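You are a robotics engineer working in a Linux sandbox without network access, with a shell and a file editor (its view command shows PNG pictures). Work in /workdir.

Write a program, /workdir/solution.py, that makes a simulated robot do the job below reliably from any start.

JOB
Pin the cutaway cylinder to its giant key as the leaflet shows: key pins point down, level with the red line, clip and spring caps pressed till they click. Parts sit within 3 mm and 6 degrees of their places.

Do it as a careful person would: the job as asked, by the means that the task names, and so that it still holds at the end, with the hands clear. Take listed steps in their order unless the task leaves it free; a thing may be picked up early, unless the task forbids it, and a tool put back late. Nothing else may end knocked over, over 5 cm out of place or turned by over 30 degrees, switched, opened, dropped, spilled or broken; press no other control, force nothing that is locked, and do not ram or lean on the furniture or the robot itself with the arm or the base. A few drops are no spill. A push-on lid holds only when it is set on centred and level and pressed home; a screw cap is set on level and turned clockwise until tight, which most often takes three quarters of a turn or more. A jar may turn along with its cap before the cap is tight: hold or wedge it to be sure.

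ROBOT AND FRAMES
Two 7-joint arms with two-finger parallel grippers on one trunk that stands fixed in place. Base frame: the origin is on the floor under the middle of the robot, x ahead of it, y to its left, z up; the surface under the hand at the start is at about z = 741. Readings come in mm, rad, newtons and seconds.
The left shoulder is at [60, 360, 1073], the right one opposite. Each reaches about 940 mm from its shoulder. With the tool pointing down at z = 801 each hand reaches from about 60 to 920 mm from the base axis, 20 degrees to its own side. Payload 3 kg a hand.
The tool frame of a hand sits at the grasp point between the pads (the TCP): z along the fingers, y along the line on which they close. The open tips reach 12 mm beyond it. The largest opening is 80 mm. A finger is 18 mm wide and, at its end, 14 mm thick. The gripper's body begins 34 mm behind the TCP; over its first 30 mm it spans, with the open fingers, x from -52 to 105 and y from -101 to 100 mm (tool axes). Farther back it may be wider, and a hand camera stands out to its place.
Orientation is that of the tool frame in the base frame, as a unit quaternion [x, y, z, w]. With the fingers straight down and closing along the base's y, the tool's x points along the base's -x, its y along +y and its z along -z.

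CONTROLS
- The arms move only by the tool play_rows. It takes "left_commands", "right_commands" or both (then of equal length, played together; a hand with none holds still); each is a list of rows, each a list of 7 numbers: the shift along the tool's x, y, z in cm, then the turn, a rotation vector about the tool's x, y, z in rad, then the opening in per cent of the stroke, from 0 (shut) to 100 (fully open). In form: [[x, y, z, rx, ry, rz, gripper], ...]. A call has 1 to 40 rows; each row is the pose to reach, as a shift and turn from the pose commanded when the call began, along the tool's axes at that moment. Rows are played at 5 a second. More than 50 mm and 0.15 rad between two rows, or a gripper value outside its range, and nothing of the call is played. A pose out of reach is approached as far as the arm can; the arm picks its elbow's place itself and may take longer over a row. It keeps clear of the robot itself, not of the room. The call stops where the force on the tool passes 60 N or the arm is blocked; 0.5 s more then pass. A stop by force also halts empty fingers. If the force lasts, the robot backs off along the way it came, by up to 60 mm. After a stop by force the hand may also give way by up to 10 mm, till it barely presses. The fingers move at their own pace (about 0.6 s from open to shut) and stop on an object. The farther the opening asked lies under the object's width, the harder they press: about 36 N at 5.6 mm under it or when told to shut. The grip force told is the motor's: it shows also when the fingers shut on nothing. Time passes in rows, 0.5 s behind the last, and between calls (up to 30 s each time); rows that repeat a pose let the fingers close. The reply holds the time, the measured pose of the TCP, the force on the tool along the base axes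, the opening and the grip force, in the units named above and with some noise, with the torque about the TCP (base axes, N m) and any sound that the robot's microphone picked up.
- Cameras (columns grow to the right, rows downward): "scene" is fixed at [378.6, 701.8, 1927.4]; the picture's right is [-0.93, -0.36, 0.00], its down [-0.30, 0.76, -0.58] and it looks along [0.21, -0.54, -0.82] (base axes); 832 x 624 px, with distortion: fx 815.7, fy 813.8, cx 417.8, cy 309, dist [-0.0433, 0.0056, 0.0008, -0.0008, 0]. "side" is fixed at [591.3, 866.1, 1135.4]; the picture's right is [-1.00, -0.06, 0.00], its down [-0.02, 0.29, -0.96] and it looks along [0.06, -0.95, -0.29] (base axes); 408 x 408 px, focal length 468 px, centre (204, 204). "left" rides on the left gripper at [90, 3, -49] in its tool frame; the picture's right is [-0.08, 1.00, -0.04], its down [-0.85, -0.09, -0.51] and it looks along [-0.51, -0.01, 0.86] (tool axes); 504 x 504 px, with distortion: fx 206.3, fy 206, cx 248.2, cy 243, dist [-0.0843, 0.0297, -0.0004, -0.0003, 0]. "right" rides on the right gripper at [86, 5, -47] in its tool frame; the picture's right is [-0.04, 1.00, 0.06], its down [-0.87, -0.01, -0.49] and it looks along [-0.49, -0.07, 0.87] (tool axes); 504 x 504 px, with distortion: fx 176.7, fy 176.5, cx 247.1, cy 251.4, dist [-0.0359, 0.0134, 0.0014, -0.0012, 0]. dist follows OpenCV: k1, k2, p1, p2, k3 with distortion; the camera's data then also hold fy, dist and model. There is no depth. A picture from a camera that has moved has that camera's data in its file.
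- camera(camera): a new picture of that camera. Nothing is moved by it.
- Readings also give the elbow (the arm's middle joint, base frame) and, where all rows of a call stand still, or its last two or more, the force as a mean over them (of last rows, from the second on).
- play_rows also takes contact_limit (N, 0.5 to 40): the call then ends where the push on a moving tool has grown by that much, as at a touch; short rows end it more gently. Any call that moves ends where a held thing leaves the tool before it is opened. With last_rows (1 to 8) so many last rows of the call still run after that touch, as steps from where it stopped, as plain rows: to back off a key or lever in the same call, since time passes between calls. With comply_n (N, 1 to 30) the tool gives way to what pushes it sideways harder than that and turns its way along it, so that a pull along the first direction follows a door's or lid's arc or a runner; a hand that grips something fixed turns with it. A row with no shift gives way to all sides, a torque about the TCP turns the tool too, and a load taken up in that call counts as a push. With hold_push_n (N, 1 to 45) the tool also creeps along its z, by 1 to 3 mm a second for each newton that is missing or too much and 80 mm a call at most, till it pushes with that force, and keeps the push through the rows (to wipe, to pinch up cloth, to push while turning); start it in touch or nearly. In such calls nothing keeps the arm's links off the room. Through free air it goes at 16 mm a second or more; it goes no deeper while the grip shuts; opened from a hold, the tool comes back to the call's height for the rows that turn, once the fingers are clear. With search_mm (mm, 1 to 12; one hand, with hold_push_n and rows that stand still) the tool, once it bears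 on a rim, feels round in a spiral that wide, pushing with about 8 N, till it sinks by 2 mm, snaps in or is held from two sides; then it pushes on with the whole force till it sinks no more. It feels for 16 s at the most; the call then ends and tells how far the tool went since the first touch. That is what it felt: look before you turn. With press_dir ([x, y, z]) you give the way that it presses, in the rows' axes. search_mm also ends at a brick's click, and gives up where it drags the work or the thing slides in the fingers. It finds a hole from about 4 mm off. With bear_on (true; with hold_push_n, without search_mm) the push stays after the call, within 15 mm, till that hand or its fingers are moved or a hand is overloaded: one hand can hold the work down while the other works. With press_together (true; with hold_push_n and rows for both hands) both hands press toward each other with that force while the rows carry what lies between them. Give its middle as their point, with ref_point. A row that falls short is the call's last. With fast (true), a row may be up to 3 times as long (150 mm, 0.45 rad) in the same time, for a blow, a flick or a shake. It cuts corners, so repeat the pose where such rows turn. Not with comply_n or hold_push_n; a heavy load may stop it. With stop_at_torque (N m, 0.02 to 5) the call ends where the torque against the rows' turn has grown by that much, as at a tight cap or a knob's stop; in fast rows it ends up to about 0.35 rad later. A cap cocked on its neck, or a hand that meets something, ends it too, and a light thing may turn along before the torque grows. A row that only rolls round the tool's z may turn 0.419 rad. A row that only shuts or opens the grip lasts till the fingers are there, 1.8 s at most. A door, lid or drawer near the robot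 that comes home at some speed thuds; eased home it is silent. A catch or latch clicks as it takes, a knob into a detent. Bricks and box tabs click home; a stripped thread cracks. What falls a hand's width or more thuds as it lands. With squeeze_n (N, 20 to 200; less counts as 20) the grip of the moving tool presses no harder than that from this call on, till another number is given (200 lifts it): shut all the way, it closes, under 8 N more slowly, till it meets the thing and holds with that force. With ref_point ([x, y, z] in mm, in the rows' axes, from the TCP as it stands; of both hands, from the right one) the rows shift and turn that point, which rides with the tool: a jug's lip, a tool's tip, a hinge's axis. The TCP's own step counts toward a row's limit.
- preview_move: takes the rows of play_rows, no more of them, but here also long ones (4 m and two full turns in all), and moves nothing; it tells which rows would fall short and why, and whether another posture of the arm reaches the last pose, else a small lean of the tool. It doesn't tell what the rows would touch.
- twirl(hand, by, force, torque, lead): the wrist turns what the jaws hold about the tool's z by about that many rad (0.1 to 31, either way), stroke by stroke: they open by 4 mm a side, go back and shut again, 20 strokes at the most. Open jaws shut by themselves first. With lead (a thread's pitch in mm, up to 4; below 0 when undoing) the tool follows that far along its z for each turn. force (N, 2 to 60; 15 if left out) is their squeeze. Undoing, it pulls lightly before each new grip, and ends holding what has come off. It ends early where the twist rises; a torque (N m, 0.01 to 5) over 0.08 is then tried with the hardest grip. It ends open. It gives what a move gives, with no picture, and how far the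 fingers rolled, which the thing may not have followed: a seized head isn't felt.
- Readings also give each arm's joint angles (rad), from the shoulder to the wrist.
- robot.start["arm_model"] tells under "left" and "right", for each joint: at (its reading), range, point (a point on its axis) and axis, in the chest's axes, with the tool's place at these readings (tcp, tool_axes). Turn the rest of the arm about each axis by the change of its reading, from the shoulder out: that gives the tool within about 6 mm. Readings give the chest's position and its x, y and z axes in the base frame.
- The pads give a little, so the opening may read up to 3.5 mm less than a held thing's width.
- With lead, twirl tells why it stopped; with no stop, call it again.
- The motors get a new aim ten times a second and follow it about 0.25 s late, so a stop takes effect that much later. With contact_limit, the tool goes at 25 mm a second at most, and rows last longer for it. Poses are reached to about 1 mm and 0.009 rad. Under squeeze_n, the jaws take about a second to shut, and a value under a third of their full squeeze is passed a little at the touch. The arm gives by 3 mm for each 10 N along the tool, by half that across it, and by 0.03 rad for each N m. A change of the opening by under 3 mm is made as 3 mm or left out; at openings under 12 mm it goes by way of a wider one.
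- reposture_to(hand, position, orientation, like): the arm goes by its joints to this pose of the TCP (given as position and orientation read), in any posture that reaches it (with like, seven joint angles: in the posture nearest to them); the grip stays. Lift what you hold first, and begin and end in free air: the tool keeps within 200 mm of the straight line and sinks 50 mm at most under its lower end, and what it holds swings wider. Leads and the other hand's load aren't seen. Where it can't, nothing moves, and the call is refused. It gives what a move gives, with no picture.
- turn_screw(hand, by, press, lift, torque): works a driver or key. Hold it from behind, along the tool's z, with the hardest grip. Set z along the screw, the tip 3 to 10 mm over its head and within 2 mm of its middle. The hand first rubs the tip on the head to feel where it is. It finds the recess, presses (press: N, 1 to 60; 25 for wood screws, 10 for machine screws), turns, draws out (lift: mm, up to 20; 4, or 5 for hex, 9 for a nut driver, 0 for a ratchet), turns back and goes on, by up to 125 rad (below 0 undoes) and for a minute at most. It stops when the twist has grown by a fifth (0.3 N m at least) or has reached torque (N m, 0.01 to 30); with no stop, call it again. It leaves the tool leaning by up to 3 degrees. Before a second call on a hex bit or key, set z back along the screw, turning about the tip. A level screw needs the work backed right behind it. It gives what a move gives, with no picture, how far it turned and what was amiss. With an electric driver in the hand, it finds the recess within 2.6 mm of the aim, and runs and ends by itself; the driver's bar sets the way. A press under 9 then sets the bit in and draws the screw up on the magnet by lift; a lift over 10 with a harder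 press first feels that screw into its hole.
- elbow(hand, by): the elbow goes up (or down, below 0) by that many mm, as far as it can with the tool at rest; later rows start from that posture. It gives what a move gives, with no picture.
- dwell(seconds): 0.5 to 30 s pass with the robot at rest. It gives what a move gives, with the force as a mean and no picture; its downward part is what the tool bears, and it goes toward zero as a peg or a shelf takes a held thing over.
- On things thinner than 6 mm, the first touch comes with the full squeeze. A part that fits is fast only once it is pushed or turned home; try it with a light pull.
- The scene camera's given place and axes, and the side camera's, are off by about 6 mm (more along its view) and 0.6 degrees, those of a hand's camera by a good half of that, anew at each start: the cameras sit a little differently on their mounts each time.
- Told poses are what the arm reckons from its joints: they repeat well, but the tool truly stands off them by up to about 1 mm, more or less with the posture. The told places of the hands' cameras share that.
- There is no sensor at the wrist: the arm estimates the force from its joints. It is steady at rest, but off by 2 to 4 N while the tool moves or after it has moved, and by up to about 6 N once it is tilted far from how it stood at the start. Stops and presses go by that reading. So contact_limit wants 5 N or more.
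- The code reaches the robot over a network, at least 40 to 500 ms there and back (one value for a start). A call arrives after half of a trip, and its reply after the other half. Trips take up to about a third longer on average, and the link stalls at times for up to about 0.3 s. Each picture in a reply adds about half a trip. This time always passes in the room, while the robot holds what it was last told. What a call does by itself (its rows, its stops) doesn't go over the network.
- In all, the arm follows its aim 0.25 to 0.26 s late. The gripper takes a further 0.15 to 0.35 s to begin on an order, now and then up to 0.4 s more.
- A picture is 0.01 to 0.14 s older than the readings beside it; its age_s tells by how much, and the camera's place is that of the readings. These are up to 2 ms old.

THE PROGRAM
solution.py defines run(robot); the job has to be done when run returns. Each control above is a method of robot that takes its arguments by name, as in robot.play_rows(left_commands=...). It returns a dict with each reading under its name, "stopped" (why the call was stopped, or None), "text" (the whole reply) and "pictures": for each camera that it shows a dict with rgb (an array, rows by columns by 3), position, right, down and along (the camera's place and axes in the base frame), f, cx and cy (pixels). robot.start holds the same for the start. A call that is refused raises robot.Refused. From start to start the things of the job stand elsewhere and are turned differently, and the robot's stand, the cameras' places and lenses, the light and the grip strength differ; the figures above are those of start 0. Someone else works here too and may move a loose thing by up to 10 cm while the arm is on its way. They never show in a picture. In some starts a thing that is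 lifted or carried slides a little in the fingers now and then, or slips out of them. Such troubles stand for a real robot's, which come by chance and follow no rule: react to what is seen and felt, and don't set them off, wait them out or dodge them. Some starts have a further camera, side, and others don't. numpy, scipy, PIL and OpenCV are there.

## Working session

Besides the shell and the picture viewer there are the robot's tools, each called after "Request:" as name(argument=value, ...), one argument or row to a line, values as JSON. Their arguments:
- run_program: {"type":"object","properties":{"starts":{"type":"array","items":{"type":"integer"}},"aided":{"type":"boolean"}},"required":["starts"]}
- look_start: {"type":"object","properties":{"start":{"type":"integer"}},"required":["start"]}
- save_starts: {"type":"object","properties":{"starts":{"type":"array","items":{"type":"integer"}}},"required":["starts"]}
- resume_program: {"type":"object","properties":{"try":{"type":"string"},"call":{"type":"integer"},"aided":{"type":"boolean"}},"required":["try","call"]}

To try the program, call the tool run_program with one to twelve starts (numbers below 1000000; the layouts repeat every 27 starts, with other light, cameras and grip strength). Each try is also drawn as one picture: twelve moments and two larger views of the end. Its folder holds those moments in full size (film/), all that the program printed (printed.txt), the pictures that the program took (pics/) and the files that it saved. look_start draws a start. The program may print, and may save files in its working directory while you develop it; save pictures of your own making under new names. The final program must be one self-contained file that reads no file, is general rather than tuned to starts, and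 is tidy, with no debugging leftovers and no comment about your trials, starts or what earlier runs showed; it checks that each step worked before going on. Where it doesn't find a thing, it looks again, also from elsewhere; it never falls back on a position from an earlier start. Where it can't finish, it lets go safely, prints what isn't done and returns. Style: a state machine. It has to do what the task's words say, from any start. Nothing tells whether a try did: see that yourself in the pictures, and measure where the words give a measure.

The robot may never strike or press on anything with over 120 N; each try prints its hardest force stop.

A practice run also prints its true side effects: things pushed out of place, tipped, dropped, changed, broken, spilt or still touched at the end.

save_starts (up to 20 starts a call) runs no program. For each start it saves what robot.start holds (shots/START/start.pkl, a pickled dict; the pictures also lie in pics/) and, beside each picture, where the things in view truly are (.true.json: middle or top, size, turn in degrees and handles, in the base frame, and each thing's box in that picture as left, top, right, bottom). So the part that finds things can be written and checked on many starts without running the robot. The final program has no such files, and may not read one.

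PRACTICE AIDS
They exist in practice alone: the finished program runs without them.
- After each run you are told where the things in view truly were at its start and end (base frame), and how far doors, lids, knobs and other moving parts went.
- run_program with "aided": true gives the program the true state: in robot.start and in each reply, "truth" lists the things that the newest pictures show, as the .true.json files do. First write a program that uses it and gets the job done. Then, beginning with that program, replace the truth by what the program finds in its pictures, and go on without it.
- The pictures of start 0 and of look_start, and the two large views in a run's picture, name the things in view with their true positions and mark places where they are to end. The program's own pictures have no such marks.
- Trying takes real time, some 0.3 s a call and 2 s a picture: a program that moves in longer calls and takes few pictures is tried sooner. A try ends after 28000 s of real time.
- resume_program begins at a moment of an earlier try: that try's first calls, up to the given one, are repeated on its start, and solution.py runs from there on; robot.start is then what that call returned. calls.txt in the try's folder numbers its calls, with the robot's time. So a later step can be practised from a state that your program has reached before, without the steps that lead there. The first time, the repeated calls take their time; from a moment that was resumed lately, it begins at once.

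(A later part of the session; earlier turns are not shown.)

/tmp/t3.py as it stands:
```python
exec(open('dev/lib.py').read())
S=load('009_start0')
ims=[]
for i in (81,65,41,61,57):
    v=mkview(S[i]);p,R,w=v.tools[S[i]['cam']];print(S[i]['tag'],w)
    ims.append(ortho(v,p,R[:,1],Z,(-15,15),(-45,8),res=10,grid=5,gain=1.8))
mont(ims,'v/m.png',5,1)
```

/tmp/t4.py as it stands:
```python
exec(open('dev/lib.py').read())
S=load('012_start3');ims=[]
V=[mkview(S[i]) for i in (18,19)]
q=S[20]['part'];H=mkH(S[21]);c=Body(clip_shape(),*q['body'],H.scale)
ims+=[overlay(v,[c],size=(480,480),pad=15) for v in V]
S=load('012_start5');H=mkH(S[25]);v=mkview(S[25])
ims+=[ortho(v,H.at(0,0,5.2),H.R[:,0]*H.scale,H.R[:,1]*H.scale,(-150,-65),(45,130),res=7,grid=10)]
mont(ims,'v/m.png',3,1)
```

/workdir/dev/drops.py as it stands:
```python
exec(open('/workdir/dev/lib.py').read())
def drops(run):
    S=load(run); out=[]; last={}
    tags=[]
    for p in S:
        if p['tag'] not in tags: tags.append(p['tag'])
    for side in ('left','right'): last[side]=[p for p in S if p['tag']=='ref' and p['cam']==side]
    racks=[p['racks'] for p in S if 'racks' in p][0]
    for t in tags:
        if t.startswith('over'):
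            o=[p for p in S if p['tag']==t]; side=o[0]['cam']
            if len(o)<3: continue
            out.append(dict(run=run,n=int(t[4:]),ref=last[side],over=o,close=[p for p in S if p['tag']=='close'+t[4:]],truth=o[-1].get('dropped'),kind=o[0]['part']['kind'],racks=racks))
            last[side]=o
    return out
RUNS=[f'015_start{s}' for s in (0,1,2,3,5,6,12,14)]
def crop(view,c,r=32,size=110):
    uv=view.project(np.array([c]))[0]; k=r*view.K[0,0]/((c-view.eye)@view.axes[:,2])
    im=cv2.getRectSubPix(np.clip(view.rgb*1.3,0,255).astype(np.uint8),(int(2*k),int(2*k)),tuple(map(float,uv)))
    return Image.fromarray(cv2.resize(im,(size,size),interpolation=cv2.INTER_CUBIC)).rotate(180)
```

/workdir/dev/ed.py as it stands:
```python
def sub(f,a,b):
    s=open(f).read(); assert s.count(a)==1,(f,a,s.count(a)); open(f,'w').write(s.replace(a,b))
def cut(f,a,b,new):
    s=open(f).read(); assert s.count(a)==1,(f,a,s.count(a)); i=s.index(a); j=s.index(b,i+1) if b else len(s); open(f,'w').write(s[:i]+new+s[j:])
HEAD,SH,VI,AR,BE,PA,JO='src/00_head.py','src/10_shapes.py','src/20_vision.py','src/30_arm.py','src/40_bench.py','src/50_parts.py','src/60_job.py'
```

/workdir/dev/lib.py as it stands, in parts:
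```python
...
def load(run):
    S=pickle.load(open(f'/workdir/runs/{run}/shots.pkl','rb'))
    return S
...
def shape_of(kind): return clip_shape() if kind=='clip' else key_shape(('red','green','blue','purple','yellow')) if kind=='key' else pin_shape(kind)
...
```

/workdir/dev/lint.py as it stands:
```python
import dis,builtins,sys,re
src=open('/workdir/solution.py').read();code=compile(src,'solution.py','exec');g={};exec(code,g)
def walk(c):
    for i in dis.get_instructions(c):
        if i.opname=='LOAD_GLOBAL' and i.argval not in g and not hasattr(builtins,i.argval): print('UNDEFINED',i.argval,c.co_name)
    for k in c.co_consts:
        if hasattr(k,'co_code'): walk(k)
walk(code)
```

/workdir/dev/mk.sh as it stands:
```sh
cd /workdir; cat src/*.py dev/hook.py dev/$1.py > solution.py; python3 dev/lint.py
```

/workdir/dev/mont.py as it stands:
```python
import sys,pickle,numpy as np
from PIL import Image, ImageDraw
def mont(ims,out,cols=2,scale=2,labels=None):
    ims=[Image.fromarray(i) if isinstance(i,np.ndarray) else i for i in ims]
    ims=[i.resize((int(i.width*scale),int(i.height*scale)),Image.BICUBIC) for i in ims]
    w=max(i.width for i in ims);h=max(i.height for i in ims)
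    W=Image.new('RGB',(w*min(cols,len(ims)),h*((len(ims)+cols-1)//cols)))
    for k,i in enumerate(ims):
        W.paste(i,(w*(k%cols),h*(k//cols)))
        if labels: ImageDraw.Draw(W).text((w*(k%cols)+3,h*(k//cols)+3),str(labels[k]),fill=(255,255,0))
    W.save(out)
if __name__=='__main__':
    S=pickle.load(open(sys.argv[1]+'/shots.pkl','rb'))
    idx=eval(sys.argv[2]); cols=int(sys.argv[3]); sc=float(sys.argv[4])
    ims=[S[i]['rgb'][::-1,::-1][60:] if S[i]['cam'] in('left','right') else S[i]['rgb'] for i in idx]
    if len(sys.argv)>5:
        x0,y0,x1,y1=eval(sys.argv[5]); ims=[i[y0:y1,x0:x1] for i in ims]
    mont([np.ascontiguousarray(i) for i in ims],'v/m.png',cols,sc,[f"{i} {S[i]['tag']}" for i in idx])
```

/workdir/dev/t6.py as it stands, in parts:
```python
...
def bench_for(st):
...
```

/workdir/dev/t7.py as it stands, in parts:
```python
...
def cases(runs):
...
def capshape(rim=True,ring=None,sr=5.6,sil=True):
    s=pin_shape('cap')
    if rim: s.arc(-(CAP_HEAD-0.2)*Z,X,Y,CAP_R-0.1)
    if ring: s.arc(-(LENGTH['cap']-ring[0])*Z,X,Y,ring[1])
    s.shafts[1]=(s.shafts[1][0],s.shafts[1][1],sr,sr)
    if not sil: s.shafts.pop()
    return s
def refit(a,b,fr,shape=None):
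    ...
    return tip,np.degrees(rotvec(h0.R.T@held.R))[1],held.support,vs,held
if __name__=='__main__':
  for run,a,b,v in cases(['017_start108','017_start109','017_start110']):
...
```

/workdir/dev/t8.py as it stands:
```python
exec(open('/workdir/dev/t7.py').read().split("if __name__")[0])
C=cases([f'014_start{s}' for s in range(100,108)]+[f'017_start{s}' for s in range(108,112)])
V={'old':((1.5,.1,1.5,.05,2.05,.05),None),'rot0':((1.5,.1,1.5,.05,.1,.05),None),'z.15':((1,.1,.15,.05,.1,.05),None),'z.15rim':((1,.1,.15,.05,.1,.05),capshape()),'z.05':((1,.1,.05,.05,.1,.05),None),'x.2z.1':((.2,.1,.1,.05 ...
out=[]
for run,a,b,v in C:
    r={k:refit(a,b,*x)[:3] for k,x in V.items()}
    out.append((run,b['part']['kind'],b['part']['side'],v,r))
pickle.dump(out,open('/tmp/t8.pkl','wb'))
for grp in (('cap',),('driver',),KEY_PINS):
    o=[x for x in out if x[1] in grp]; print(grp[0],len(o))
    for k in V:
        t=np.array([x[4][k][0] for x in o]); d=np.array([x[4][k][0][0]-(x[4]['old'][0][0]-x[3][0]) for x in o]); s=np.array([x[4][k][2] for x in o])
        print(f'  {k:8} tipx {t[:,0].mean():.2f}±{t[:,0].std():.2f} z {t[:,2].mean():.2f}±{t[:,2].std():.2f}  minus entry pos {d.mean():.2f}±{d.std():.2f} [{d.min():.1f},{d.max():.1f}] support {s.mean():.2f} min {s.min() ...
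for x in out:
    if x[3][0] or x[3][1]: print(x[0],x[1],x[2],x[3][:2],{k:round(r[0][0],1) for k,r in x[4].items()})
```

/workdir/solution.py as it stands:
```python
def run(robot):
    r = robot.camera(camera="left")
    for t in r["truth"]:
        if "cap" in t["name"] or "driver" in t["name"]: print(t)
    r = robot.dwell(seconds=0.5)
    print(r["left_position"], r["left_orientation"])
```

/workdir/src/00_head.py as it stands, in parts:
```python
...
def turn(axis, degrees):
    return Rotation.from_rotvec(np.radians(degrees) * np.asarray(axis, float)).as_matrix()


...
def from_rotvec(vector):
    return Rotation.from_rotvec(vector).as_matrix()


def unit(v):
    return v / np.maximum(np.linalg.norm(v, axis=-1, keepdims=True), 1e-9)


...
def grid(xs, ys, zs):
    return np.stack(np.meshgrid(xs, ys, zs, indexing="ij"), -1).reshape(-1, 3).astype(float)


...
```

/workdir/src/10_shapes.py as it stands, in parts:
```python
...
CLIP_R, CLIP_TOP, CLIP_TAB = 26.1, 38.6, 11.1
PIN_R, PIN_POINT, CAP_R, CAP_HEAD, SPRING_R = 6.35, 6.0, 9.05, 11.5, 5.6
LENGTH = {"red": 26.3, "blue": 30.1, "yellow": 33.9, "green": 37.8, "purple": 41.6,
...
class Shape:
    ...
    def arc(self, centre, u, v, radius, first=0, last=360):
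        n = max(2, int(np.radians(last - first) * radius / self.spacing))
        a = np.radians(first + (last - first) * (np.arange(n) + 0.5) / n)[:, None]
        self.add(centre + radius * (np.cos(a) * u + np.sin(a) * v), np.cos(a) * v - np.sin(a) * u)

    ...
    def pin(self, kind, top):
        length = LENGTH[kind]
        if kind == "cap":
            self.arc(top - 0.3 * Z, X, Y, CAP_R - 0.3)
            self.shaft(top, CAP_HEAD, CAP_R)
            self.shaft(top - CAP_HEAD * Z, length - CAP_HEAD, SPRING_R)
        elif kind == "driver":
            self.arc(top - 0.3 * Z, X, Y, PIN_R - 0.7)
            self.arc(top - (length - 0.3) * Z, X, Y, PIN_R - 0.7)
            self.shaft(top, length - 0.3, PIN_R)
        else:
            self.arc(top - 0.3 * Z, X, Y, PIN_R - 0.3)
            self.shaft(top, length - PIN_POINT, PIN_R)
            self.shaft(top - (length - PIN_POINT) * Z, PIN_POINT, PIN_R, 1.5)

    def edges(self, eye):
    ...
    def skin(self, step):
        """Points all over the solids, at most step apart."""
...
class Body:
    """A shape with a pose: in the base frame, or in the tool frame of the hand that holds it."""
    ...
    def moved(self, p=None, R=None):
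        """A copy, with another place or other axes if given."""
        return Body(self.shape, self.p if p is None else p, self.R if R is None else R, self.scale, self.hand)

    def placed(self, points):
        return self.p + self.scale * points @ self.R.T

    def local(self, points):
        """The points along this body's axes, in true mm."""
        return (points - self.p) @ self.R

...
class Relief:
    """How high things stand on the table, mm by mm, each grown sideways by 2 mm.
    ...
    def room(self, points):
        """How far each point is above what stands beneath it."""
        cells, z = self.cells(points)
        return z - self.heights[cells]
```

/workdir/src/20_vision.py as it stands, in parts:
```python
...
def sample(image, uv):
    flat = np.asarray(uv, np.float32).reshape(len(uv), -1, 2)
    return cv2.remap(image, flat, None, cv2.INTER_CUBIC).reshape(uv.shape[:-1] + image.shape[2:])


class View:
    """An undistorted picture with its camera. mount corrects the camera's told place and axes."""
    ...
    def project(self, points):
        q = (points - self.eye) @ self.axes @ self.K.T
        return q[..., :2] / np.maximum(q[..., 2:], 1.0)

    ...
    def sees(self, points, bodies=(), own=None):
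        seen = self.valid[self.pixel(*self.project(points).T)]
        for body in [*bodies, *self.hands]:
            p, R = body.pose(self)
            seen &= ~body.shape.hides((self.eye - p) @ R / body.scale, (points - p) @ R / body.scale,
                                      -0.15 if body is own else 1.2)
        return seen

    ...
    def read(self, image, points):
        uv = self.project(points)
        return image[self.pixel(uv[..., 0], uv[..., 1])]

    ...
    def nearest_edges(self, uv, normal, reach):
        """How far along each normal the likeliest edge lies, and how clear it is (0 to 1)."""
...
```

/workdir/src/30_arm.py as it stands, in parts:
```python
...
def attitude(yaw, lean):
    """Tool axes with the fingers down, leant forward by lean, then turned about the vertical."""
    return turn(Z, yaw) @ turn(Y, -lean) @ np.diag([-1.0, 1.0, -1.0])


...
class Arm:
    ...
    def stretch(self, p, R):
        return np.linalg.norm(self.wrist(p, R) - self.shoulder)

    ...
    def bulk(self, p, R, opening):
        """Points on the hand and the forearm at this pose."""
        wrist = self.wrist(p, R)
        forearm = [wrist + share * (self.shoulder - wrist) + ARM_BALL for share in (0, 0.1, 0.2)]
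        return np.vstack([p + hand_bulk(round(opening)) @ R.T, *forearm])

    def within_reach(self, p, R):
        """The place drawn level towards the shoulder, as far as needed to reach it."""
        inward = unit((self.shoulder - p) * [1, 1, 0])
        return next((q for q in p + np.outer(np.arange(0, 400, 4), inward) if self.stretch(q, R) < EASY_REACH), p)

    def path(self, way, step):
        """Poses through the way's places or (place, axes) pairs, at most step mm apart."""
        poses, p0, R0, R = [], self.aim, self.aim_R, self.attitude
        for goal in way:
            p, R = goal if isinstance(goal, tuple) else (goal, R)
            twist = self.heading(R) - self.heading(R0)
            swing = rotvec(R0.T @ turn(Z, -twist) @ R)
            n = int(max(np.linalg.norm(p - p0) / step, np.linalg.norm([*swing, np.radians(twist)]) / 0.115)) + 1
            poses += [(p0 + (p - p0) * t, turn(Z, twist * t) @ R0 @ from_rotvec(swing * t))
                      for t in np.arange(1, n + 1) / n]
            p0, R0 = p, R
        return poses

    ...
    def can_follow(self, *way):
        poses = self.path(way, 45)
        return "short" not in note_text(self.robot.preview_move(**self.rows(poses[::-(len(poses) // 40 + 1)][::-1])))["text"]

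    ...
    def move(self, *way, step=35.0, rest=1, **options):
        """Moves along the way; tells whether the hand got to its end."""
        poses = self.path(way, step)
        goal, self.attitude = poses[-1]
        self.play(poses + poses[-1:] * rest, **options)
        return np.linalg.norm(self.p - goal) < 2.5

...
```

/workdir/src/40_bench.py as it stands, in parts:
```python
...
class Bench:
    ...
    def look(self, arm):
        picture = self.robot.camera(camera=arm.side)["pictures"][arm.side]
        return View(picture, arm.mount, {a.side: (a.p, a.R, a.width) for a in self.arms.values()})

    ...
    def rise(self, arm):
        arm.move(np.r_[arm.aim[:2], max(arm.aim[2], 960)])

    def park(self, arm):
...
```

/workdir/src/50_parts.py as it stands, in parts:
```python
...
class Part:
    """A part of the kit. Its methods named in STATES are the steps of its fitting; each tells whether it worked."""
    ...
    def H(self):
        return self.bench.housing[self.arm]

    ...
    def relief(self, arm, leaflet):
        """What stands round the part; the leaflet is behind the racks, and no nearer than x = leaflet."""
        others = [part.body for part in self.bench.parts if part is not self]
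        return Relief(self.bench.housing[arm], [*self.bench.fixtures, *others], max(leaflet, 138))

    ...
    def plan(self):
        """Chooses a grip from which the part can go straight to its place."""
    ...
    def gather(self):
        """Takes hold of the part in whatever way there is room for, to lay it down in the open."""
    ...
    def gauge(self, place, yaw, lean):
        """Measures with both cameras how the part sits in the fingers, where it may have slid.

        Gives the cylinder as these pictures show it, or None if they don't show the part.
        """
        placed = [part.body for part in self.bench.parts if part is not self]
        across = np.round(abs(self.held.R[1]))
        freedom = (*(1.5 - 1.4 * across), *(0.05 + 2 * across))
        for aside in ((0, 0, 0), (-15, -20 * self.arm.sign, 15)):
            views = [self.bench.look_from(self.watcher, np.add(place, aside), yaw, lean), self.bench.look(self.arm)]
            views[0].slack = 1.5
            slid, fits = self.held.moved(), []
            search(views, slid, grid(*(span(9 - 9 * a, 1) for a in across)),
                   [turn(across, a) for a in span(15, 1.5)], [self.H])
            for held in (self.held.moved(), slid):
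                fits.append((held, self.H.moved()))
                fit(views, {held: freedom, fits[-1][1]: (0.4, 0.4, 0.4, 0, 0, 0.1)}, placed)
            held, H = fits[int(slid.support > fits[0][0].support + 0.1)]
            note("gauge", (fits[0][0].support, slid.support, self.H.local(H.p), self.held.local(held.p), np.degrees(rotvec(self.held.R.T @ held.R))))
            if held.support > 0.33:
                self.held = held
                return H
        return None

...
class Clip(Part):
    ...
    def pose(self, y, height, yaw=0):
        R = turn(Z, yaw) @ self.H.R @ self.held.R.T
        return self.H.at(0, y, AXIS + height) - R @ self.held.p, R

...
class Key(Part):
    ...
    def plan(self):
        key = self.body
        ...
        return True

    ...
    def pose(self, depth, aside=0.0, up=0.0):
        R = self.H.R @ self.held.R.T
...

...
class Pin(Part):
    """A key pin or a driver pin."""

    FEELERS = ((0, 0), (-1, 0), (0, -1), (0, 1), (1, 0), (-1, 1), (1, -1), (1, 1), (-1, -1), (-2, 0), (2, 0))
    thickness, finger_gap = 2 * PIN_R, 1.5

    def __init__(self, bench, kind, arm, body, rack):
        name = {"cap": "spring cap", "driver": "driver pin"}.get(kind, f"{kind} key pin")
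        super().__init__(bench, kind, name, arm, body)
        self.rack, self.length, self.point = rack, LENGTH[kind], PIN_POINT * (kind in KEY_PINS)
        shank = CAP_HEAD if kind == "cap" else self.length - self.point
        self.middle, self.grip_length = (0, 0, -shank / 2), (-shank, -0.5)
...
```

```bash
cd /workdir && cat > dev/t9.py <<'E'
exec(open('/workdir/dev/t7.py').read().split("if __name__")[0])
import collections
C=cases([f'014_start{s}' for s in range(100,108)]+[f'017_start{s}' for s in range(108,112)])
G=collections.defaultdict(list)
for run,a,b,v in C:
    k=b['part']['kind']; g='key' if k in KEY_PINS else k
    sh=capshape(ring=(.4,5.3))
    t,r,s,vs,held=refit(a,b,(.5,.1,.1,.05,.1,.05),None)
    if k=='cap': held.shape=sh
    for vn,view in zip(('watch','own'),vs):
        P,W=view.edges(held); seen=view.sees(P,[held],held); P,W=P[seen],W[seen]
        p,R=held.pose(view); L=(P-p)@R/held.scale
        uv=view.project(P); al=unit(view.project(P+.1*W)-uv); n=np.c_[al[:,1],-al[:,0]]
        gap,clear=view.nearest_edges(uv,n,2.5)
        g3=np.stack([((view.project(P+.01*e)-uv)*n).sum(1)*100 for e in (X,Y,Z)],1)@R
        ring=abs((W@R)[:,2])<.1
        out=unit(L*[1,1,0]); eye=unit(((view.eye-p)@R)*[1,1,0]); near=out@eye
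        for i in range(len(P)):
            if clear[i]<.35: continue
            if ring[i]:
                lev='top' if L[i,2]>-1 else 'rim' if L[i,2]>-13 else 'end'
                if abs(near[i])>.8: G[g,vn,lev+(' near' if near[i]>0 else ' far'),'dz'].append(gap[i]/g3[i,2])
                elif abs(near[i])<.3: G[g,vn,lev+' side','dr'].append(gap[i]/(g3[i]@out[i]))
            else:
                lev=('head' if L[i,2]>-CAP_HEAD else 'spring') if k=='cap' else ('cone' if abs((W@R)[i,2])<.95 else 'shaft_hi' if L[i,2]>-12 else 'shaft_lo')
                G[g,vn,lev,'dr'].append(gap[i]/(g3[i]@out[i]))
for k in sorted(G):
    v=np.array(G[k])
    if len(v)>30: print(*k,len(v),np.percentile(v,[25,50,75]))
E
timeout 570 python3 dev/t9.py
```

```text
cap own end near dz 132 [1.37 1.7  1.99]
cap own end side dr 209 [-0.32  0.18  0.65]
cap own rim near dz 370 [-0.71 -0.35  0.03]
cap own spring dr 1173 [-0.07  0.14  0.36]
cap own top far dz 356 [0.15 0.28 0.67]
cap own top near dz 230 [0.85 1.02 1.28]
cap watch end near dz 245 [-0.17  0.41  0.94]
cap watch end side dr 179 [-1.1   0.02  1.41]
cap watch head dr 299 [-0.76 -0.1   0.48]
cap watch rim far dz 71 [-0.65  0.26  0.84]
cap watch rim near dz 344 [-1.59 -0.95 -0.36]
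cap watch rim side dr 330 [-0.73 -0.08  0.71]
cap watch spring dr 1360 [-0.34  0.04  0.51]
driver own end near dz 264 [-0.05  0.09  0.26]
driver own end side dr 237 [-0.11  0.18  0.54]
driver own shaft_lo dr 532 [-0.42 -0.22 -0.03]
driver own top far dz 236 [0.02 0.12 0.27]
driver own top near dz 265 [0.39 0.53 0.65]
driver watch end far dz 263 [-0.04  0.47  1.22]
driver watch end near dz 253 [-0.65 -0.13  0.16]
driver watch end side dr 253 [-1.74 -0.38  0.47]
driver watch shaft_hi dr 406 [-0.28  0.15  0.77]
driver watch shaft_lo dr 695 [-0.54 -0.06  0.29]
key own cone dr 350 [0.15 0.58 1.04]
key own shaft_lo dr 912 [-0.51 -0.25 -0.02]
key own top far dz 298 [0.09 0.37 0.74]
key own top near dz 281 [0.38 0.62 0.96]
key watch cone dr 360 [-1.07 -0.65 -0.11]
key watch shaft_hi dr 359 [-0.52 -0.06  0.44]
key watch shaft_lo dr 1174 [-0.37 -0.11  0.28]
```

```bash
cd /workdir && python3 - <<'E'
exec(open('dev/ed.py').read())
sub(SH,"self.arc(top - 0.3 * Z, X, Y, CAP_R - 0.3)","self.arc(top, X, Y, CAP_R - 1)")
sub(SH,"self.arc(top - 0.3 * Z, X, Y, PIN_R - 0.7)","self.arc(top, X, Y, PIN_R - 1)")
sub(SH,"self.arc(top - 0.3 * Z, X, Y, PIN_R - 0.3)","self.arc(top, X, Y, PIN_R - 0.6)")
sub(SH,"9.05, 11.5, 5.6","9.05, 11.5, 5.75")
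cut('dev/t8.py',"V={","out=[]","V={'old':((1.5,.1,1.5,.05,2.05,.05),None),'rot0':((1.5,.1,1.5,.05,.1,.05),None),'z.3':((.5,.1,.3,.05,.3,.05),None),'z.15':((1,.1,.15,.05,.1,.05),None)}\n")
E
timeout 570 python3 dev/t8.py | sed 's/np.float64//g; s/minus entry pos.*\]//'
```

```text
cap 49
  old      tipx 0.43±0.66 z 0.50±0.38   support 0.82 min 0.59
  rot0     tipx 0.68±0.57 z 0.52±0.37   support 0.82 min 0.60
  z.3      tipx 0.75±0.40 z 0.40±0.29   support 0.81 min 0.53
  z.15     tipx 1.21±0.52 z 0.13±0.24   support 0.79 min 0.46
driver 53
  old      tipx 0.56±0.60 z 0.21±0.51   support 0.78 min 0.64
  rot0     tipx 0.54±0.61 z 0.19±0.48   support 0.78 min 0.60
  z.3      tipx 0.58±0.44 z 0.11±0.36   support 0.77 min 0.64
  z.15     tipx 0.86±0.57 z -0.05±0.29   support 0.76 min 0.60
red 60
  old      tipx 0.32±0.69 z 0.28±0.48   support 0.81 min 0.68
  rot0     tipx 0.50±0.62 z 0.36±0.48   support 0.80 min 0.65
  z.3      tipx 0.55±0.48 z 0.24±0.40   support 0.79 min 0.60
  z.15     tipx 0.81±0.59 z 0.04±0.34   support 0.76 min 0.39
014_start103 cap left [0.0, -1.0] {'old': (-0.2), 'rot0': (1.4), 'z.3': (1.4), 'z.15': (1.8)}
014_start104 cap left [-1.0, 0.0] {'old': (0.2), 'rot0': (0.4), 'z.3': (0.4), 'z.15': (1.1)}
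017_start108 cap left [-1.0, 0.0] {'old': (1.3), 'rot0': (1.4), 'z.3': (1.3), 'z.15': (1.6)}
017_start108 cap left [-2.0, 0.0] {'old': (-1.1), 'rot0': (1.4), 'z.3': (1.1), 'z.15': (1.6)}
017_start110 cap left [-1.0, 0.0] {'old': (-0.5), 'rot0': (-0.1), 'z.3': (0.1), 'z.15': (0.4)}
017_start110 cap left [-1.0, 0.0] {'old': (0.9), 'rot0': (1.0), 'z.3': (0.9), 'z.15': (1.1)}
017_start110 cap left [-1.0, 0.0] {'old': (-0.8), 'rot0': (-0.4), 'z.3': (0.2), 'z.15': (1.0)}
```

```bash
cd /workdir && python3 - <<'E'
exec(open('dev/ed.py').read())
cut(PA,"        freedom = (*(1.5 - 1.4 * across)","        for aside in ((0, 0, 0)","")
sub(PA,"""            for held in (self.held.moved(), slid):
                fits.append((held, self.H.moved()))
""","""            for held, shift, angle in ((self.held.moved(), 0.3, 0.3), (slid, 1.4, 2)):
                fits.append((held, self.H.moved()))
                freedom = (*(0.1 + shift * (1 - across)), *(0.05 + angle * across))
""")
sub(PA,"FEELERS = ((0, 0), (-1, 0), (0, -1), (0, 1), (1, 0), (-1, 1), (1, -1), (1, 1), (-1, -1), (-2, 0), (2, 0))","FEELERS = ((0, 0), (-1, 0), (1, 0), (0, -1), (0, 1), (-2, 0), (2, 0), (-1, 1), (1, -1), (1, 1), (-1, -1))")
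sub(BE,"""        arm.move(np.r_[arm.aim[:2], max(arm.aim[2], 960)])
""","""        \"\"\"Draws the hand back along its fingers till it is above everything.\"\"\"
        fingers = arm.aim_R[:, 2]
        arm.move(arm.aim + fingers * max(960 - arm.aim[2], 0) / fingers[2])
""")
sub(AR,"""            poses += [(p0 + (p - p0) * t, turn(Z, twist * t) @ R0 @ from_rotvec(swing * t))
                      for t in np.arange(1, n + 1) / n]
""","""            for t in np.arange(1, n + 1) / n:
                place, axes = p0 + (p - p0) * t, turn(Z, twist * t) @ R0 @ from_rotvec(swing * t)
                poses.append((self.within_reach(place, axes) if t < 1 and abs(twist) > 20 else place, axes))
""")
E
python3 dev/mont.py runs/017_start111 "[71,73,74,75,76]" 3 0.75
```

```text
(no output)
```

View /workdir/v/m.png

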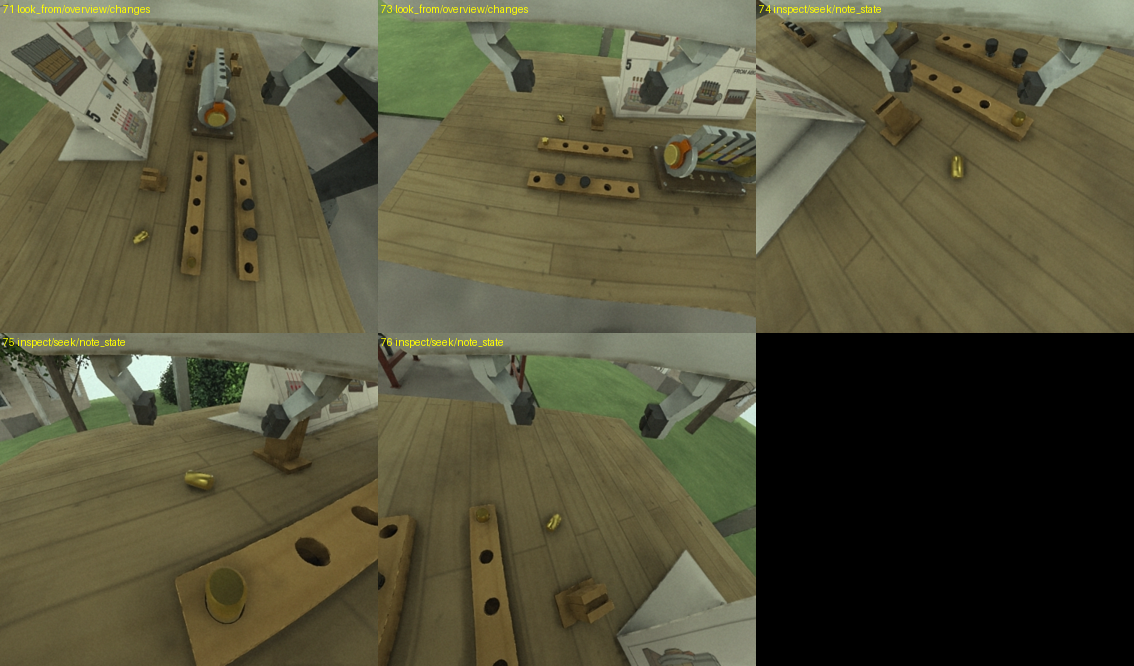

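```bash
cd /workdir && cat > /tmp/a.py <<'E'
exec(open('/workdir/dev/t6.py').read().split("if __name__")[0])
ims=[]
for st in range(0,27,2):
    b=bench_for(st); H=b.housing[b.left]; pic=b.robot.start['pictures']['scene']
    v=View(pic,np.zeros(6),{})
    xs=np.arange(330,-240,-2.5); ys=np.arange(450,-450,-2.5)
    P=H.p+grid(xs,ys,[0])@H.R.T
    im=np.clip(sample(v.rgb,v.project(P).reshape(len(xs),len(ys),2))*1.3,0,255).astype(np.uint8).copy()
    for y in (-200,200): im[::4,int((450-y)/2.5)]=(0,255,255)
    im[int((330-140)/2.5),::4]=(0,255,255)
    ims.append(im)
mont(ims,'v/m.png',3,1)
E
python3 /tmp/a.py
```

```text
(no output)
```

View /workdir/v/m.png

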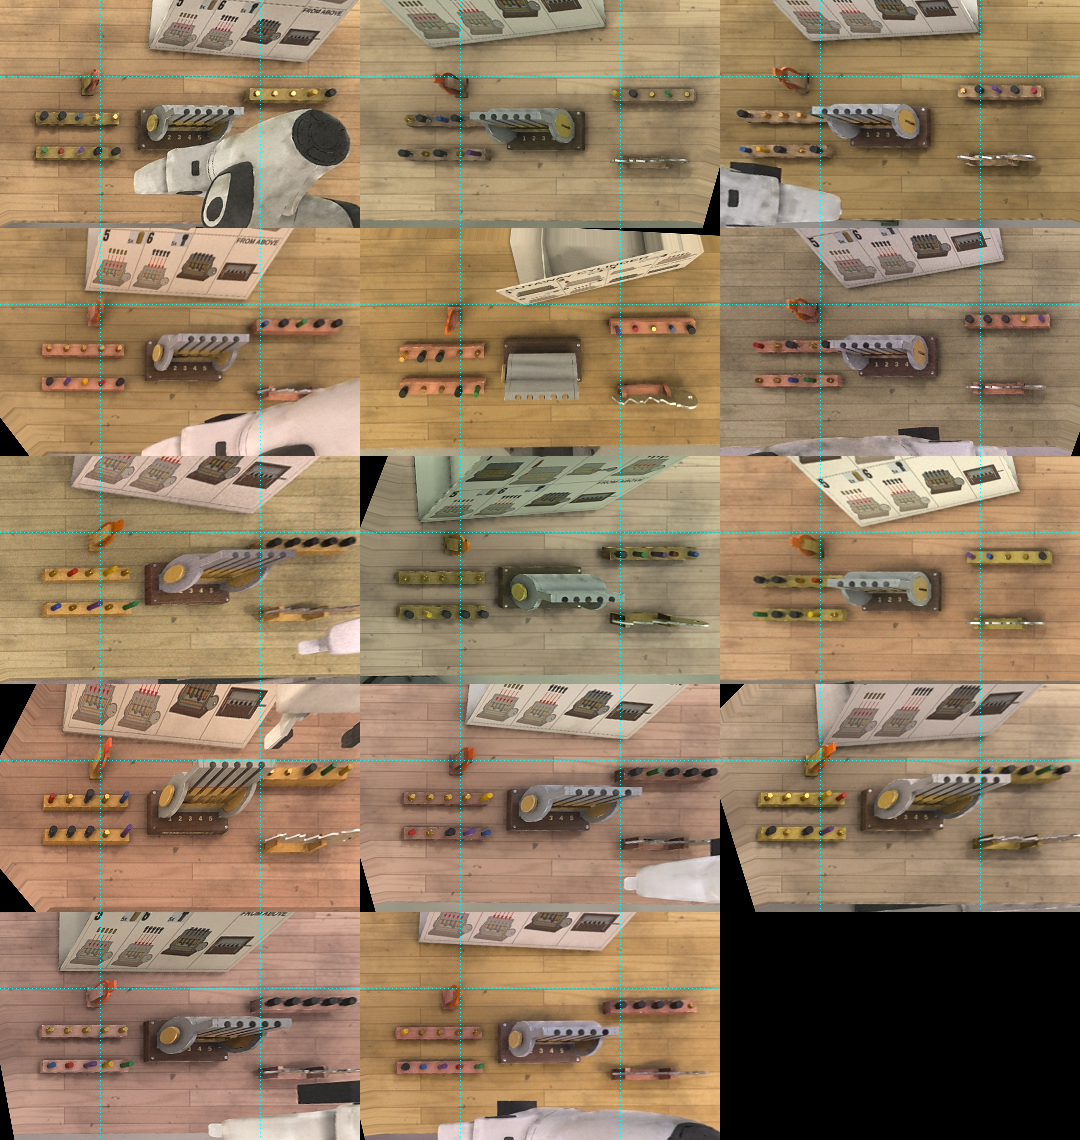

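```bash
cd /workdir && cat > dev/t10.py <<'E'
exec(open('/workdir/dev/t6.py').read().split("if __name__")[0])
Part.pick=lambda self:True
def cover(st,leaf,step=30,kind='driver'):
    b=bench_for(st); H=b.housing[b.left]; rng=np.random.default_rng(0)
    q=[p for p in b.parts if p.kind==kind][0]
    for p in b.parts[:15]:
        if p is not q and rng.random()<.5: p.body=p.body.moved(H.at(0,0,90))
    rel=Relief(H,[*b.fixtures,*[p.body for p in b.parts if p is not q]],leaf); q.relief=lambda a,leaflet=0:rel
    print('start',st,H.p,'leaf',leaf)
    for x in range(130,-201,-step):
        row=''
        for y in range(450,-451,-step):
            c=H.p+H.R@[x,y,PIN_R]; R=turn(Z,rng.uniform(0,360))@turn(Y,90)
            q.body=q.body.moved(c+R[:,2]*q.length/2,R); q.arm=b.left if y>0 else b.right; q.bore=0; q.misses=[]
            if rel.room(q.body.placed(q.body.shape.skin(2))).min()<-3: row+='#'; continue
            row+='.' if q.plan() else 'g' if q.gather() else 'X'
        print(f'{x:5}',row)
if __name__=='__main__':
    cover(int(sys.argv[1]),int(sys.argv[2]))
E
(timeout 500 python3 dev/t10.py 3 145 > /tmp/o1 &  timeout 500 python3 dev/t10.py 3 220 > /tmp/o2; wait); (timeout 500 python3 dev/t10.py 0 145 > /tmp/o3 &  timeout 500 python3 dev/t10.py 0 220 > /tmp/o4; wait);  paste /tmp/o1 /tmp/o2 /tmp/o3 /tmp/o4
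```

```text
start 3 [781.6  -13.77 737.97] leaf 145	start 3 [781.6  -13.77 737.97] leaf 220	start 0 [744.7   15.69 740.51] leaf 145	start 0 [744.7   15.69 740.51] leaf 220
  130 XXgXXXX##XXXXXXXXXXXXgggXgggggg	  130 XXg.XXX##XXXXXXXXXXXXgggggggggg	  130 ggggXXX##XXXXXXXXXXXggggXXggggg	  130 g.ggggg##XggXXXXXXXgggggggggggg
  100 ggggggX##XXXXXXXXXXXX#######X.g	  100 ggggggX##XXXXXXXXXXXX#######g.g	  100 ggggggg##XggXXXXXXXXX#######g.g	  100 ggggggg##gggXXXXXXXgX#######g.g
   70 .ggggggg#XXXXXXXXXXXX#######gg.	   70 .ggggggg#XXXXXXXXXXXX#######gg.	   70 .ggggggg#ggXXXXXXXXXX#######gg.	   70 .ggggggg#gggXXXXXXXXg#######gg.
   40 g.g########X#######Xgggg.gg..gg	   40 g.g########X#######Xgggg.gg..gg	   40 gg.########X#######Xgggg.gg..gg	   40 gg.########X#######Xgggg.gg..gg
   10 gggg#######X########ggggggg....	   10 gggg#######X########ggggggg....	   10 gggg#######X########gggg.gg....	   10 gggg#######X########gggg.gg....
  -20 .g.ggggggggg#######Xgggggggg..g	  -20 .g.ggggggggg#######Xgggggggg..g	  -20 .g.ggggggggX#######.gggggggg..g	  -20 .g.ggggggggX#######.gggggggg..g
  -50 .gg########g#######gggggg#ggg..	  -50 .gg########g#######gggggg#ggg..	  -50 ...########g#######gggggg#ggg..	  -50 ...########g#######gggggg#ggg..
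  -80 g..g#######g.ggg..g.gX####g....	  -80 g..g#######g.ggg..g.gX####g....	  -80 g..g#######g.ggg..g.gg####gg...	  -80 g..g#######g.ggg..g.gg####gg...
 -110 ..gg..g..gggg.g....g..gggggg...	 -110 ..gg..g..gggg.g....g..gggggg...	 -110 ..gg..g..g.gg.g....g..gggggg...	 -110 ..gg..g..g.gg.g....g..gggggg...
 -140 ....g.gg....g.g..g.g..ggg..g...	 -140 ....g.gg....g.g..g.g..ggg..g...	 -140 ....g.gg....g.g..g.g..ggg..g...	 -140 ....g.gg....g.g..g.g..ggg..g...
 -170 ...........g.......gg..........	 -170 ...........g.......gg..........	 -170 ...........g........g......g...	 -170 ...........g........g......g...
 -200 ..........................g....	 -200 ..........................g....	 -200 ..........................g....	 -200 ..........................g....
```

```bash
cd /workdir && cat dev/t4.py | head -40; cat dev/e7.py | head -70
```

```text
exec(open('/workdir/dev/t3.py').read().split('def places')[0])
def ways(step): return [turn(Z,a)@turn(Y,t) for t in range(0,181,step) for a in np.linspace(0,360,max(1,round(360/step*np.sin(np.radians(t)))),endpoint=False)]
def work(run):
    o=[];ims=[];rng=np.random.default_rng(0)
    for d in drops(run):
        if d['kind'] in('key','clip') or len(d['close'])<3 or d['close'][0]['cam']!='left': continue
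        H,bodies=world(d,d['close'][0]); t=time.time(); views=[mkview(p) for p in d['close']]; T=d['truth']; k=d['kind']
        b=Body(pin_shape(k),H.p,H.R,H.scale); others=[H,*bodies[:5]]
        s=recognise(views,b,k,T['centre']+6*unit(rng.normal(size=3)),Relief(H,bodies[:5],400))
        e=b.at(z=-LENGTH[k]/2)-T['centre']; tilt=np.degrees(np.arccos(b.R[2,2])); dt=tilt-T['tilt']
        if k=='driver': dt=min(dt,180-tilt-T['tilt'],key=abs)
        o.append(f"{d['n']}{k[:3]} {s:.2f} e{np.linalg.norm(e):.1f} {dt:.0f}")
        for v in views[:2]: ims.append((overlay(v,[b],others,size=(125,125),pad=10),f"{run[9:]}.{d['n']}"))
    return run[4:]+' '+' | '.join(o)+f' {time.time()-t:.1f}s',ims
if __name__=='__main__':
    import multiprocessing as mp
    cv2.setNumThreads(0)
    r=mp.Pool(2).map(work,RUNS); print('\n'.join(a for a,b in r)); ims=[i for a,b in r for i in b]
    mont([i for i,l in ims],'v/m.png',12,1,[l for i,l in ims])
OVER=((-60,260,230,0,0),(-60,40,230,0,0),(85,210,230,-90,0))
def main(robot):
    import json
    job=Job(robot); JOB[:]=[job]; b=job.bench
    cam=robot.camera; T=[None]
    class R2:
        start=robot.start
        def camera(self,**k):
            r=cam(**k); T[0]=r.get('truth'); return r
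    b.robot=R2()
    look=Bench.look
    def look3(self,arm):
        v=look(self,arm); SHOTS[-1]['truth']=T[0]; SHOTS[-1]['tag']=TAG[0]; return v
    TAG=['survey']; Bench.look=look3
    assert job.survey()
    def over(arm):
        b.park(b.other(arm)); arm.move(np.r_[arm.aim[:2],max(arm.aim[2],960)])
        for x,y,z,yaw,lean in OVER: b.look_from(arm,(x,arm.sign*y,z),arm.sign*yaw,lean)
    TAG[0]='ref'
    for arm in (b.left,b.right): over(arm)
    SHOTS[-1]['racks']=[(q.rack.p,q.rack.R) for q in b.parts[:15:5]]
    rng=np.random.default_rng(int(robot.start['left_position'][0]*10))
    pins=[q for q in b.parts if isinstance(q,Pin)]; rng.shuffle(pins)
    for n,q in enumerate([*pins[:11],job.clip,job.key]):
      try:
        job.part=q; arm=q.arm; H=q.H; TAG[0]='locate'
        q.bore=rng.choice(BORES)
        if isinstance(q,Pin):
            b.park(q.watcher); q.grasp=q.plan_grasp(); b.travel(arm,q.grasp[0]+50*Z,q.grasp[1])
        else:
            arm.move(np.r_[arm.aim[:2],960]); b.park(arm); q.locate()
        if not q.pick(): continue
        if isinstance(q,Pin):
            q.mouth=H.at(0,q.bore,TOP); p,R=q.pose(16)
        elif q is job.clip: p,R=q.pose(GROOVE_Y,112,-60)
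        else: p,R=q.pose(-14,0,22)
        a=arm.aim; m=np.r_[a[:2],p[2]]; l1,l2=np.linalg.norm(m-a),np.linalg.norm(p-m); s=rng.uniform(0,l1+l2)
        N=int((l1+l2)/25)+1; rows=[]; sw=rotvec(arm.aim_R.T@R); sw*=min(1,0.14*l2/25/max(np.linalg.norm(sw),1e-6))
        at=lambda d: a+(m-a)*d/l1 if d<l1 else m+(p-m)*(d-l1)/l2
        for d in [*np.linspace(0,l1+l2,N+1)[1:],*[l1+l2]*12]:
            rows.append(np.r_[(at(d)-a)@arm.aim_R/10,sw*max(0,(d-l1)/l2),0 if d<s else 50].tolist())
        r=robot.play_rows(**{arm.side+'_commands':rows}); arm.readings.update(r); arm.aim,arm.aim_R=arm.p,arm.R; arm.attitude=arm.R; arm.holding=False; arm.opening=40
        TAG[0]=f'over{n}'; k0=len(SHOTS); over(arm)
        old=[t for s_ in SHOTS[:k0] for t in (s_['truth'] or []) ]
        new=[t for s_ in SHOTS[k0:] for t in (s_['truth'] or []) if q.name in t['name'] and (q.name!='key' or 'giant' in t['name']) and not any(o['name']==t['name'] and np.linalg.norm(np.subtract(o['centre'],t['centre']))<4 for o in old)]
        print('DROP',n,q.name,_fmt((at(s)-H.p)@H.R),'->',[(_fmt((t['centre']-H.p)@H.R),t['tilt']) for t in new[:1]+new[-1:]])
        if not new: continue
        c=(new[-1]['centre']-H.p)@H.R; SHOTS[-1]['dropped']=new[-1]
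        if c[2]<-5 or c[0]>150: continue
        TAG[0]=f'close{n}'
        for yaw in (-100,-15,70):
            R=attitude(H.yaw+yaw,0); p=H.p+H.R@(c*[1,1,0]+turn(Z,yaw)@[30,0,0])
            z=next((z for z in range(65,170,10) if b.clearance(p+z*Z,R,80)>22),170)
            b.travel(arm,arm.within_reach(p+z*Z,R),R); b.look(arm)
      except (Slipped,Blocked) as e: print('DROP exc',type(e))
```

```bash
cd /workdir && grep -h '^DROP' runs/015_*/log.txt | sed "s/[][(),']//g" | awk '{n=NF; if ($0 ~ /-> *$/) printf "%s:lost; ", $3; else printf "%s %d,%d,%d t%d; ", substr($3,1,3), $(n-3),$(n-2),$(n-1),$n}' | fold -w 220
```

```text
dri -1,-53,136 t74; dri 77,-202,31 t0; spr -84,68,17 t180; gre -28,710,-733 t90; dri 628,906,-733 t90; spr -1,0,138 t83; <cl 0,0,0 t0; spr -108,-144,7 t82; spr -12,125,8 t82; spr 19,259,30 t0; clip:lost; gre -29,-18,24 t
90; spr 82,-222,29 t83; spr -47,232,34 t0; dri 27,341,19 t66; driver:lost; <cl 0,0,0 t0; blu 118,252,6 t90; spr -3,-207,8 t82; dri 14,111,6 t90; clip:lost; key -41,-217,22 t4; dri -1,0,51 t10; spring:lost; spring:lost; s
pring:lost; purple:lost; yellow:lost; spr 152,-101,8 t82; dri 27,344,18 t90; gre -56,164,25 t29; dri -13,135,5 t90; blu -1,127,5 t90; clip:lost; key -30,-202,21 t4; red -58,-315,5 t90; yellow:lost; spr -90,17,9 t82; driv
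er:lost; dri 23,341,26 t0; spr -179,-117,9 t82; spr -62,238,25 t74; dri 416,251,-732 t90; dri 112,-161,7 t90; <cl 0,0,0 t0; clip:lost; key 24,-213,1 t90; purple:lost; spr 92,-220,27 t74; dri 1,171,6 t90; gre -33,-201,5 t
90; dri -221,62,6 t91; dri 1,-45,135 t121; spr 215,166,8 t82; spr 108,257,8 t82; clip:lost; key 12,-197,1 t90; dri 27,207,18 t66; spr 52,-155,8 t82; dri -33,184,6 t90; pur 0,-65,138 t90; <cl 0,0,0 t0; dri 20,186,24 t0; d
ri -56,204,22 t113; spr 85,-218,27 t73; red:lost; spr -14,243,8 t82; spr -34,151,7 t82; clip:lost; key -41,-216,21 t4; spr 184,-28,7 t82; dri 23,243,20 t71; spr 62,-228,7 t82; dri -92,-184,5 t90; blu -26,131,7 t90; yel -
83,88,7 t90; pur -23,9,24 t90; spr -163,66,9 t82; dri 22,322,25 t0; dri 5,46,136 t90; red:lost; clip:lost; key -15,-192,20 t4; dri 22,132,6 t90; spr -25,220,8 t82; dri 1,33,139 t0; red:lost; gre -58,-274,5 t90; yel 19,11
4,6 t90; dri 15,151,24 t0; dri 14,193,24 t0; dri 22,136,6 t90; clip:lost; key -20,-240,1 t90; 
```

```bash
cd /workdir && cat > dev/t11.py <<'E'
exec(open('/workdir/dev/t6.py').read().split("if __name__")[0])
Part.pick=lambda self:True
def restore(run,i):
    S=load(run); p=S[i]; b=bench_for(int(run.split('start')[1])%27); q=p['part']
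    for a in b.arms.values(): b.housing[a]=mkH(p,a.side)
    H=b.housing[b.arms[q['side']]]; b.parts=[]
    for k,pp,R in p['parts']:
        o=Part(b,k,k,b.left,Body(shape_of(k),pp,R,H.scale)); b.parts.append(o)
    k=q['kind']; body=Body(shape_of(k),*q['body'],H.scale)
    if k=='clip': me=Clip(b); me.body=body
    elif k=='key': me=Key(b); me.body=body
    else: me=(Cap if k=='cap' else Pin)(b,k,b.arms[q['side']],body,None); me.bore=q['bore']
    b.parts.append(me); return b,me,S
if __name__=='__main__':
    b,q,S=restore('017_start111',77); arm=q.arm; H=q.H
    mid=q.body.at(*q.middle); print(H.local(mid),mid)
    rel=q.relief(arm,125); rel2=q.relief(arm,400)
    for heading in range(-205,70,30):
        row=f'{heading:5}'
        for lean in (-50,-40,-28,-15,0,12,20,26):
            R=attitude(heading,lean); p=mid-3*Z-R@[FINGER_HALF*np.clip(lean/30,-1,1),0,FINGER_TIP]
            B=arm.bulk(p,R,24); r=rel.room(B); w=(B[r.argmin()]-p)@R
            row+=f' |{arm.stretch(p,R):4.0f}{r.min():4.0f}{rel2.room(B).min():4.0f} {w[0]:4.0f}{w[1]:5.0f}'
        print(row)
E
python3 dev/t11.py; grep -n 'ODD.*stretched' runs/017_start111/log.txt | head -2 | cut -c1-400; ls runs/017_start111/film | head -20
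```

```text
[110.41 311.62   5.93] [908.45 290.58 742.98]
 -205 | 682 -15 -15  -56   -3 | 688 -23  -3  113  -20 | 705-123   3  113  -20 | 731-209   2  113  -20 | 772-286  -2  113  -20 | 811-327  -7  113  -20 | 839-360 -10  113  -20 | 860-386 -13  113  -20
 -175 | 681 -15 -15  -56  -28 | 686 -23  -8  113   25 | 702-127 -11  113   25 | 729-217  -7  113   25 | 772-298  -2  113   25 | 813-341  -3  113   25 | 842-376  -2  113   25 | 865-406  -2  113   25
 -145 | 693 -54 -27   22  103 | 701 -81 -21   22  103 | 716-113  -9   22  103 | 738-148   2  101   25 | 772-176   3   32  104 | 804-215   2   32  104 | 827-248   2   32  104 | 845-282   2   32  104
 -115 | 746-202 -43   22  103 | 746-213 -25   22  103 | 749-229  -4   22  103 | 757-245   2   22  103 | 772-259   3   22  103 | 787-275   2   32  104 | 799-289   2   32  104 | 808-297   2   32  104
  -85 | 825-310 -39  -32  104 | 810-295 -25  -32  104 | 795-282   2  -22  103 | 782-273   2  -22  103 | 772-267   3  -22  103 | 767-258   2  -22  103 | 765-252   2  -22  103 | 765-249   2  -16  103
  -55 | 902-495 -18  -52   52 | 873-385  -6  -52   52 | 839-309   3  -32  104 | 806-265   2  -32  104 | 772-200   3  -32   97 | 749-122   2  -32   83 | 736-104   2  -22   76 | 728 -70   2  -22   69
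  -25 | 953-699 -27  -52   52 | 914-553 -21  -52   52 | 868-362 -14  -52   52 | 821-148  -8  -52   52 | 772 -85  -2  -56   28 | 738 -41   2  -56   28 | 720  -7  -4  -56   28 | 708 -13 -13   88   -7
    5 | 961-699   1  -52  -52 | 921-557   3  -52  -52 | 872-354   1  -52  -52 | 824-128  -2  -52  -52 | 772 -73  -2  -56  -28 | 737 -25  -6  -56  -28 | 717  -8  -8   16 -103 | 705 -10 -10   16 -103
   35 | 924-425   1  -32 -104 | 891-367   3  -32 -104 | 851-293   3  -32 -104 | 812-225   2  -32 -104 | 772-176   3  -32 -104 | 744-146   2  -22 -103 | 729-132  -1  -22 -103 | 719-118 -13  -22 -103
   65 | 853-354   1  -32 -104 | 834-332   3  -32 -104 | 811-303   3  -32 -104 | 791-277   2  -32 -104 | 772-259   3  -22 -103 | 760-246  -3  -22 -103 | 754-240 -18  -22 -103 | 750-230 -26  -22 -103
441:ODD left [94.79 325.31 181.64] [16.81 26.31 -0.38] left hand out of reach, approached as far as the arm can: row 1 (row 1: the arm is stretched; short by 3.0 mm and 0.052 rad)
443:ODD left [91.40 324.90 177.64] [13.41 26.11 68.05] left hand out of reach, approached as far as the arm can: row 2 (row 2: the arm is stretched; short by 5.0 mm and 0.105 rad)
00_0s.png
01_52s.png
02_107s.png
03_202s.png
04_322s.png
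05_494s.png
06_716s.png
07_884s.png
08_1095s.png
09_1429s.png
10_1768s.png
11_2129s.png
```

```bash
cd /workdir && cat > dev/e9.py <<'E'
def main(robot):
    job=Job(robot); b=job.bench; L,Rt=b.left,b.right
    # reach limits by preview
    L.move((np.array([600.,300,950]),attitude(0,0)))
    for head,lean,tz in ((0,0,780),(0,20,760),(0,26,760),(-175,-28,760),(-175,-45,760),(-90,0,780),(-30,20,900)):
        R=attitude(head,lean); out=[]
        for s in (704,708,711,714,717):
            x=next(x for x in np.arange(600,1100,.5) if L.stretch(np.array([x,300,tz]),R)>s)
            out.append((s,L.can_follow((np.array([600.,300,950]),R),np.array([x,300,tz]))))
        print('REACH',head,lean,out)
    Rt.move((np.array([560.,-260,1000]),attitude(0,0)))
    Rt.move((np.array([560.,-20,1010]),attitude(90,60)))
    L.opening=24
    for yaw in (0,-45,-90,-180):
        L.move((np.array([560.,170,930]),attitude(yaw,0)),rest=3); b.look(Rt)
E
sh dev/mk.sh e9
```

```text
(no output)
```

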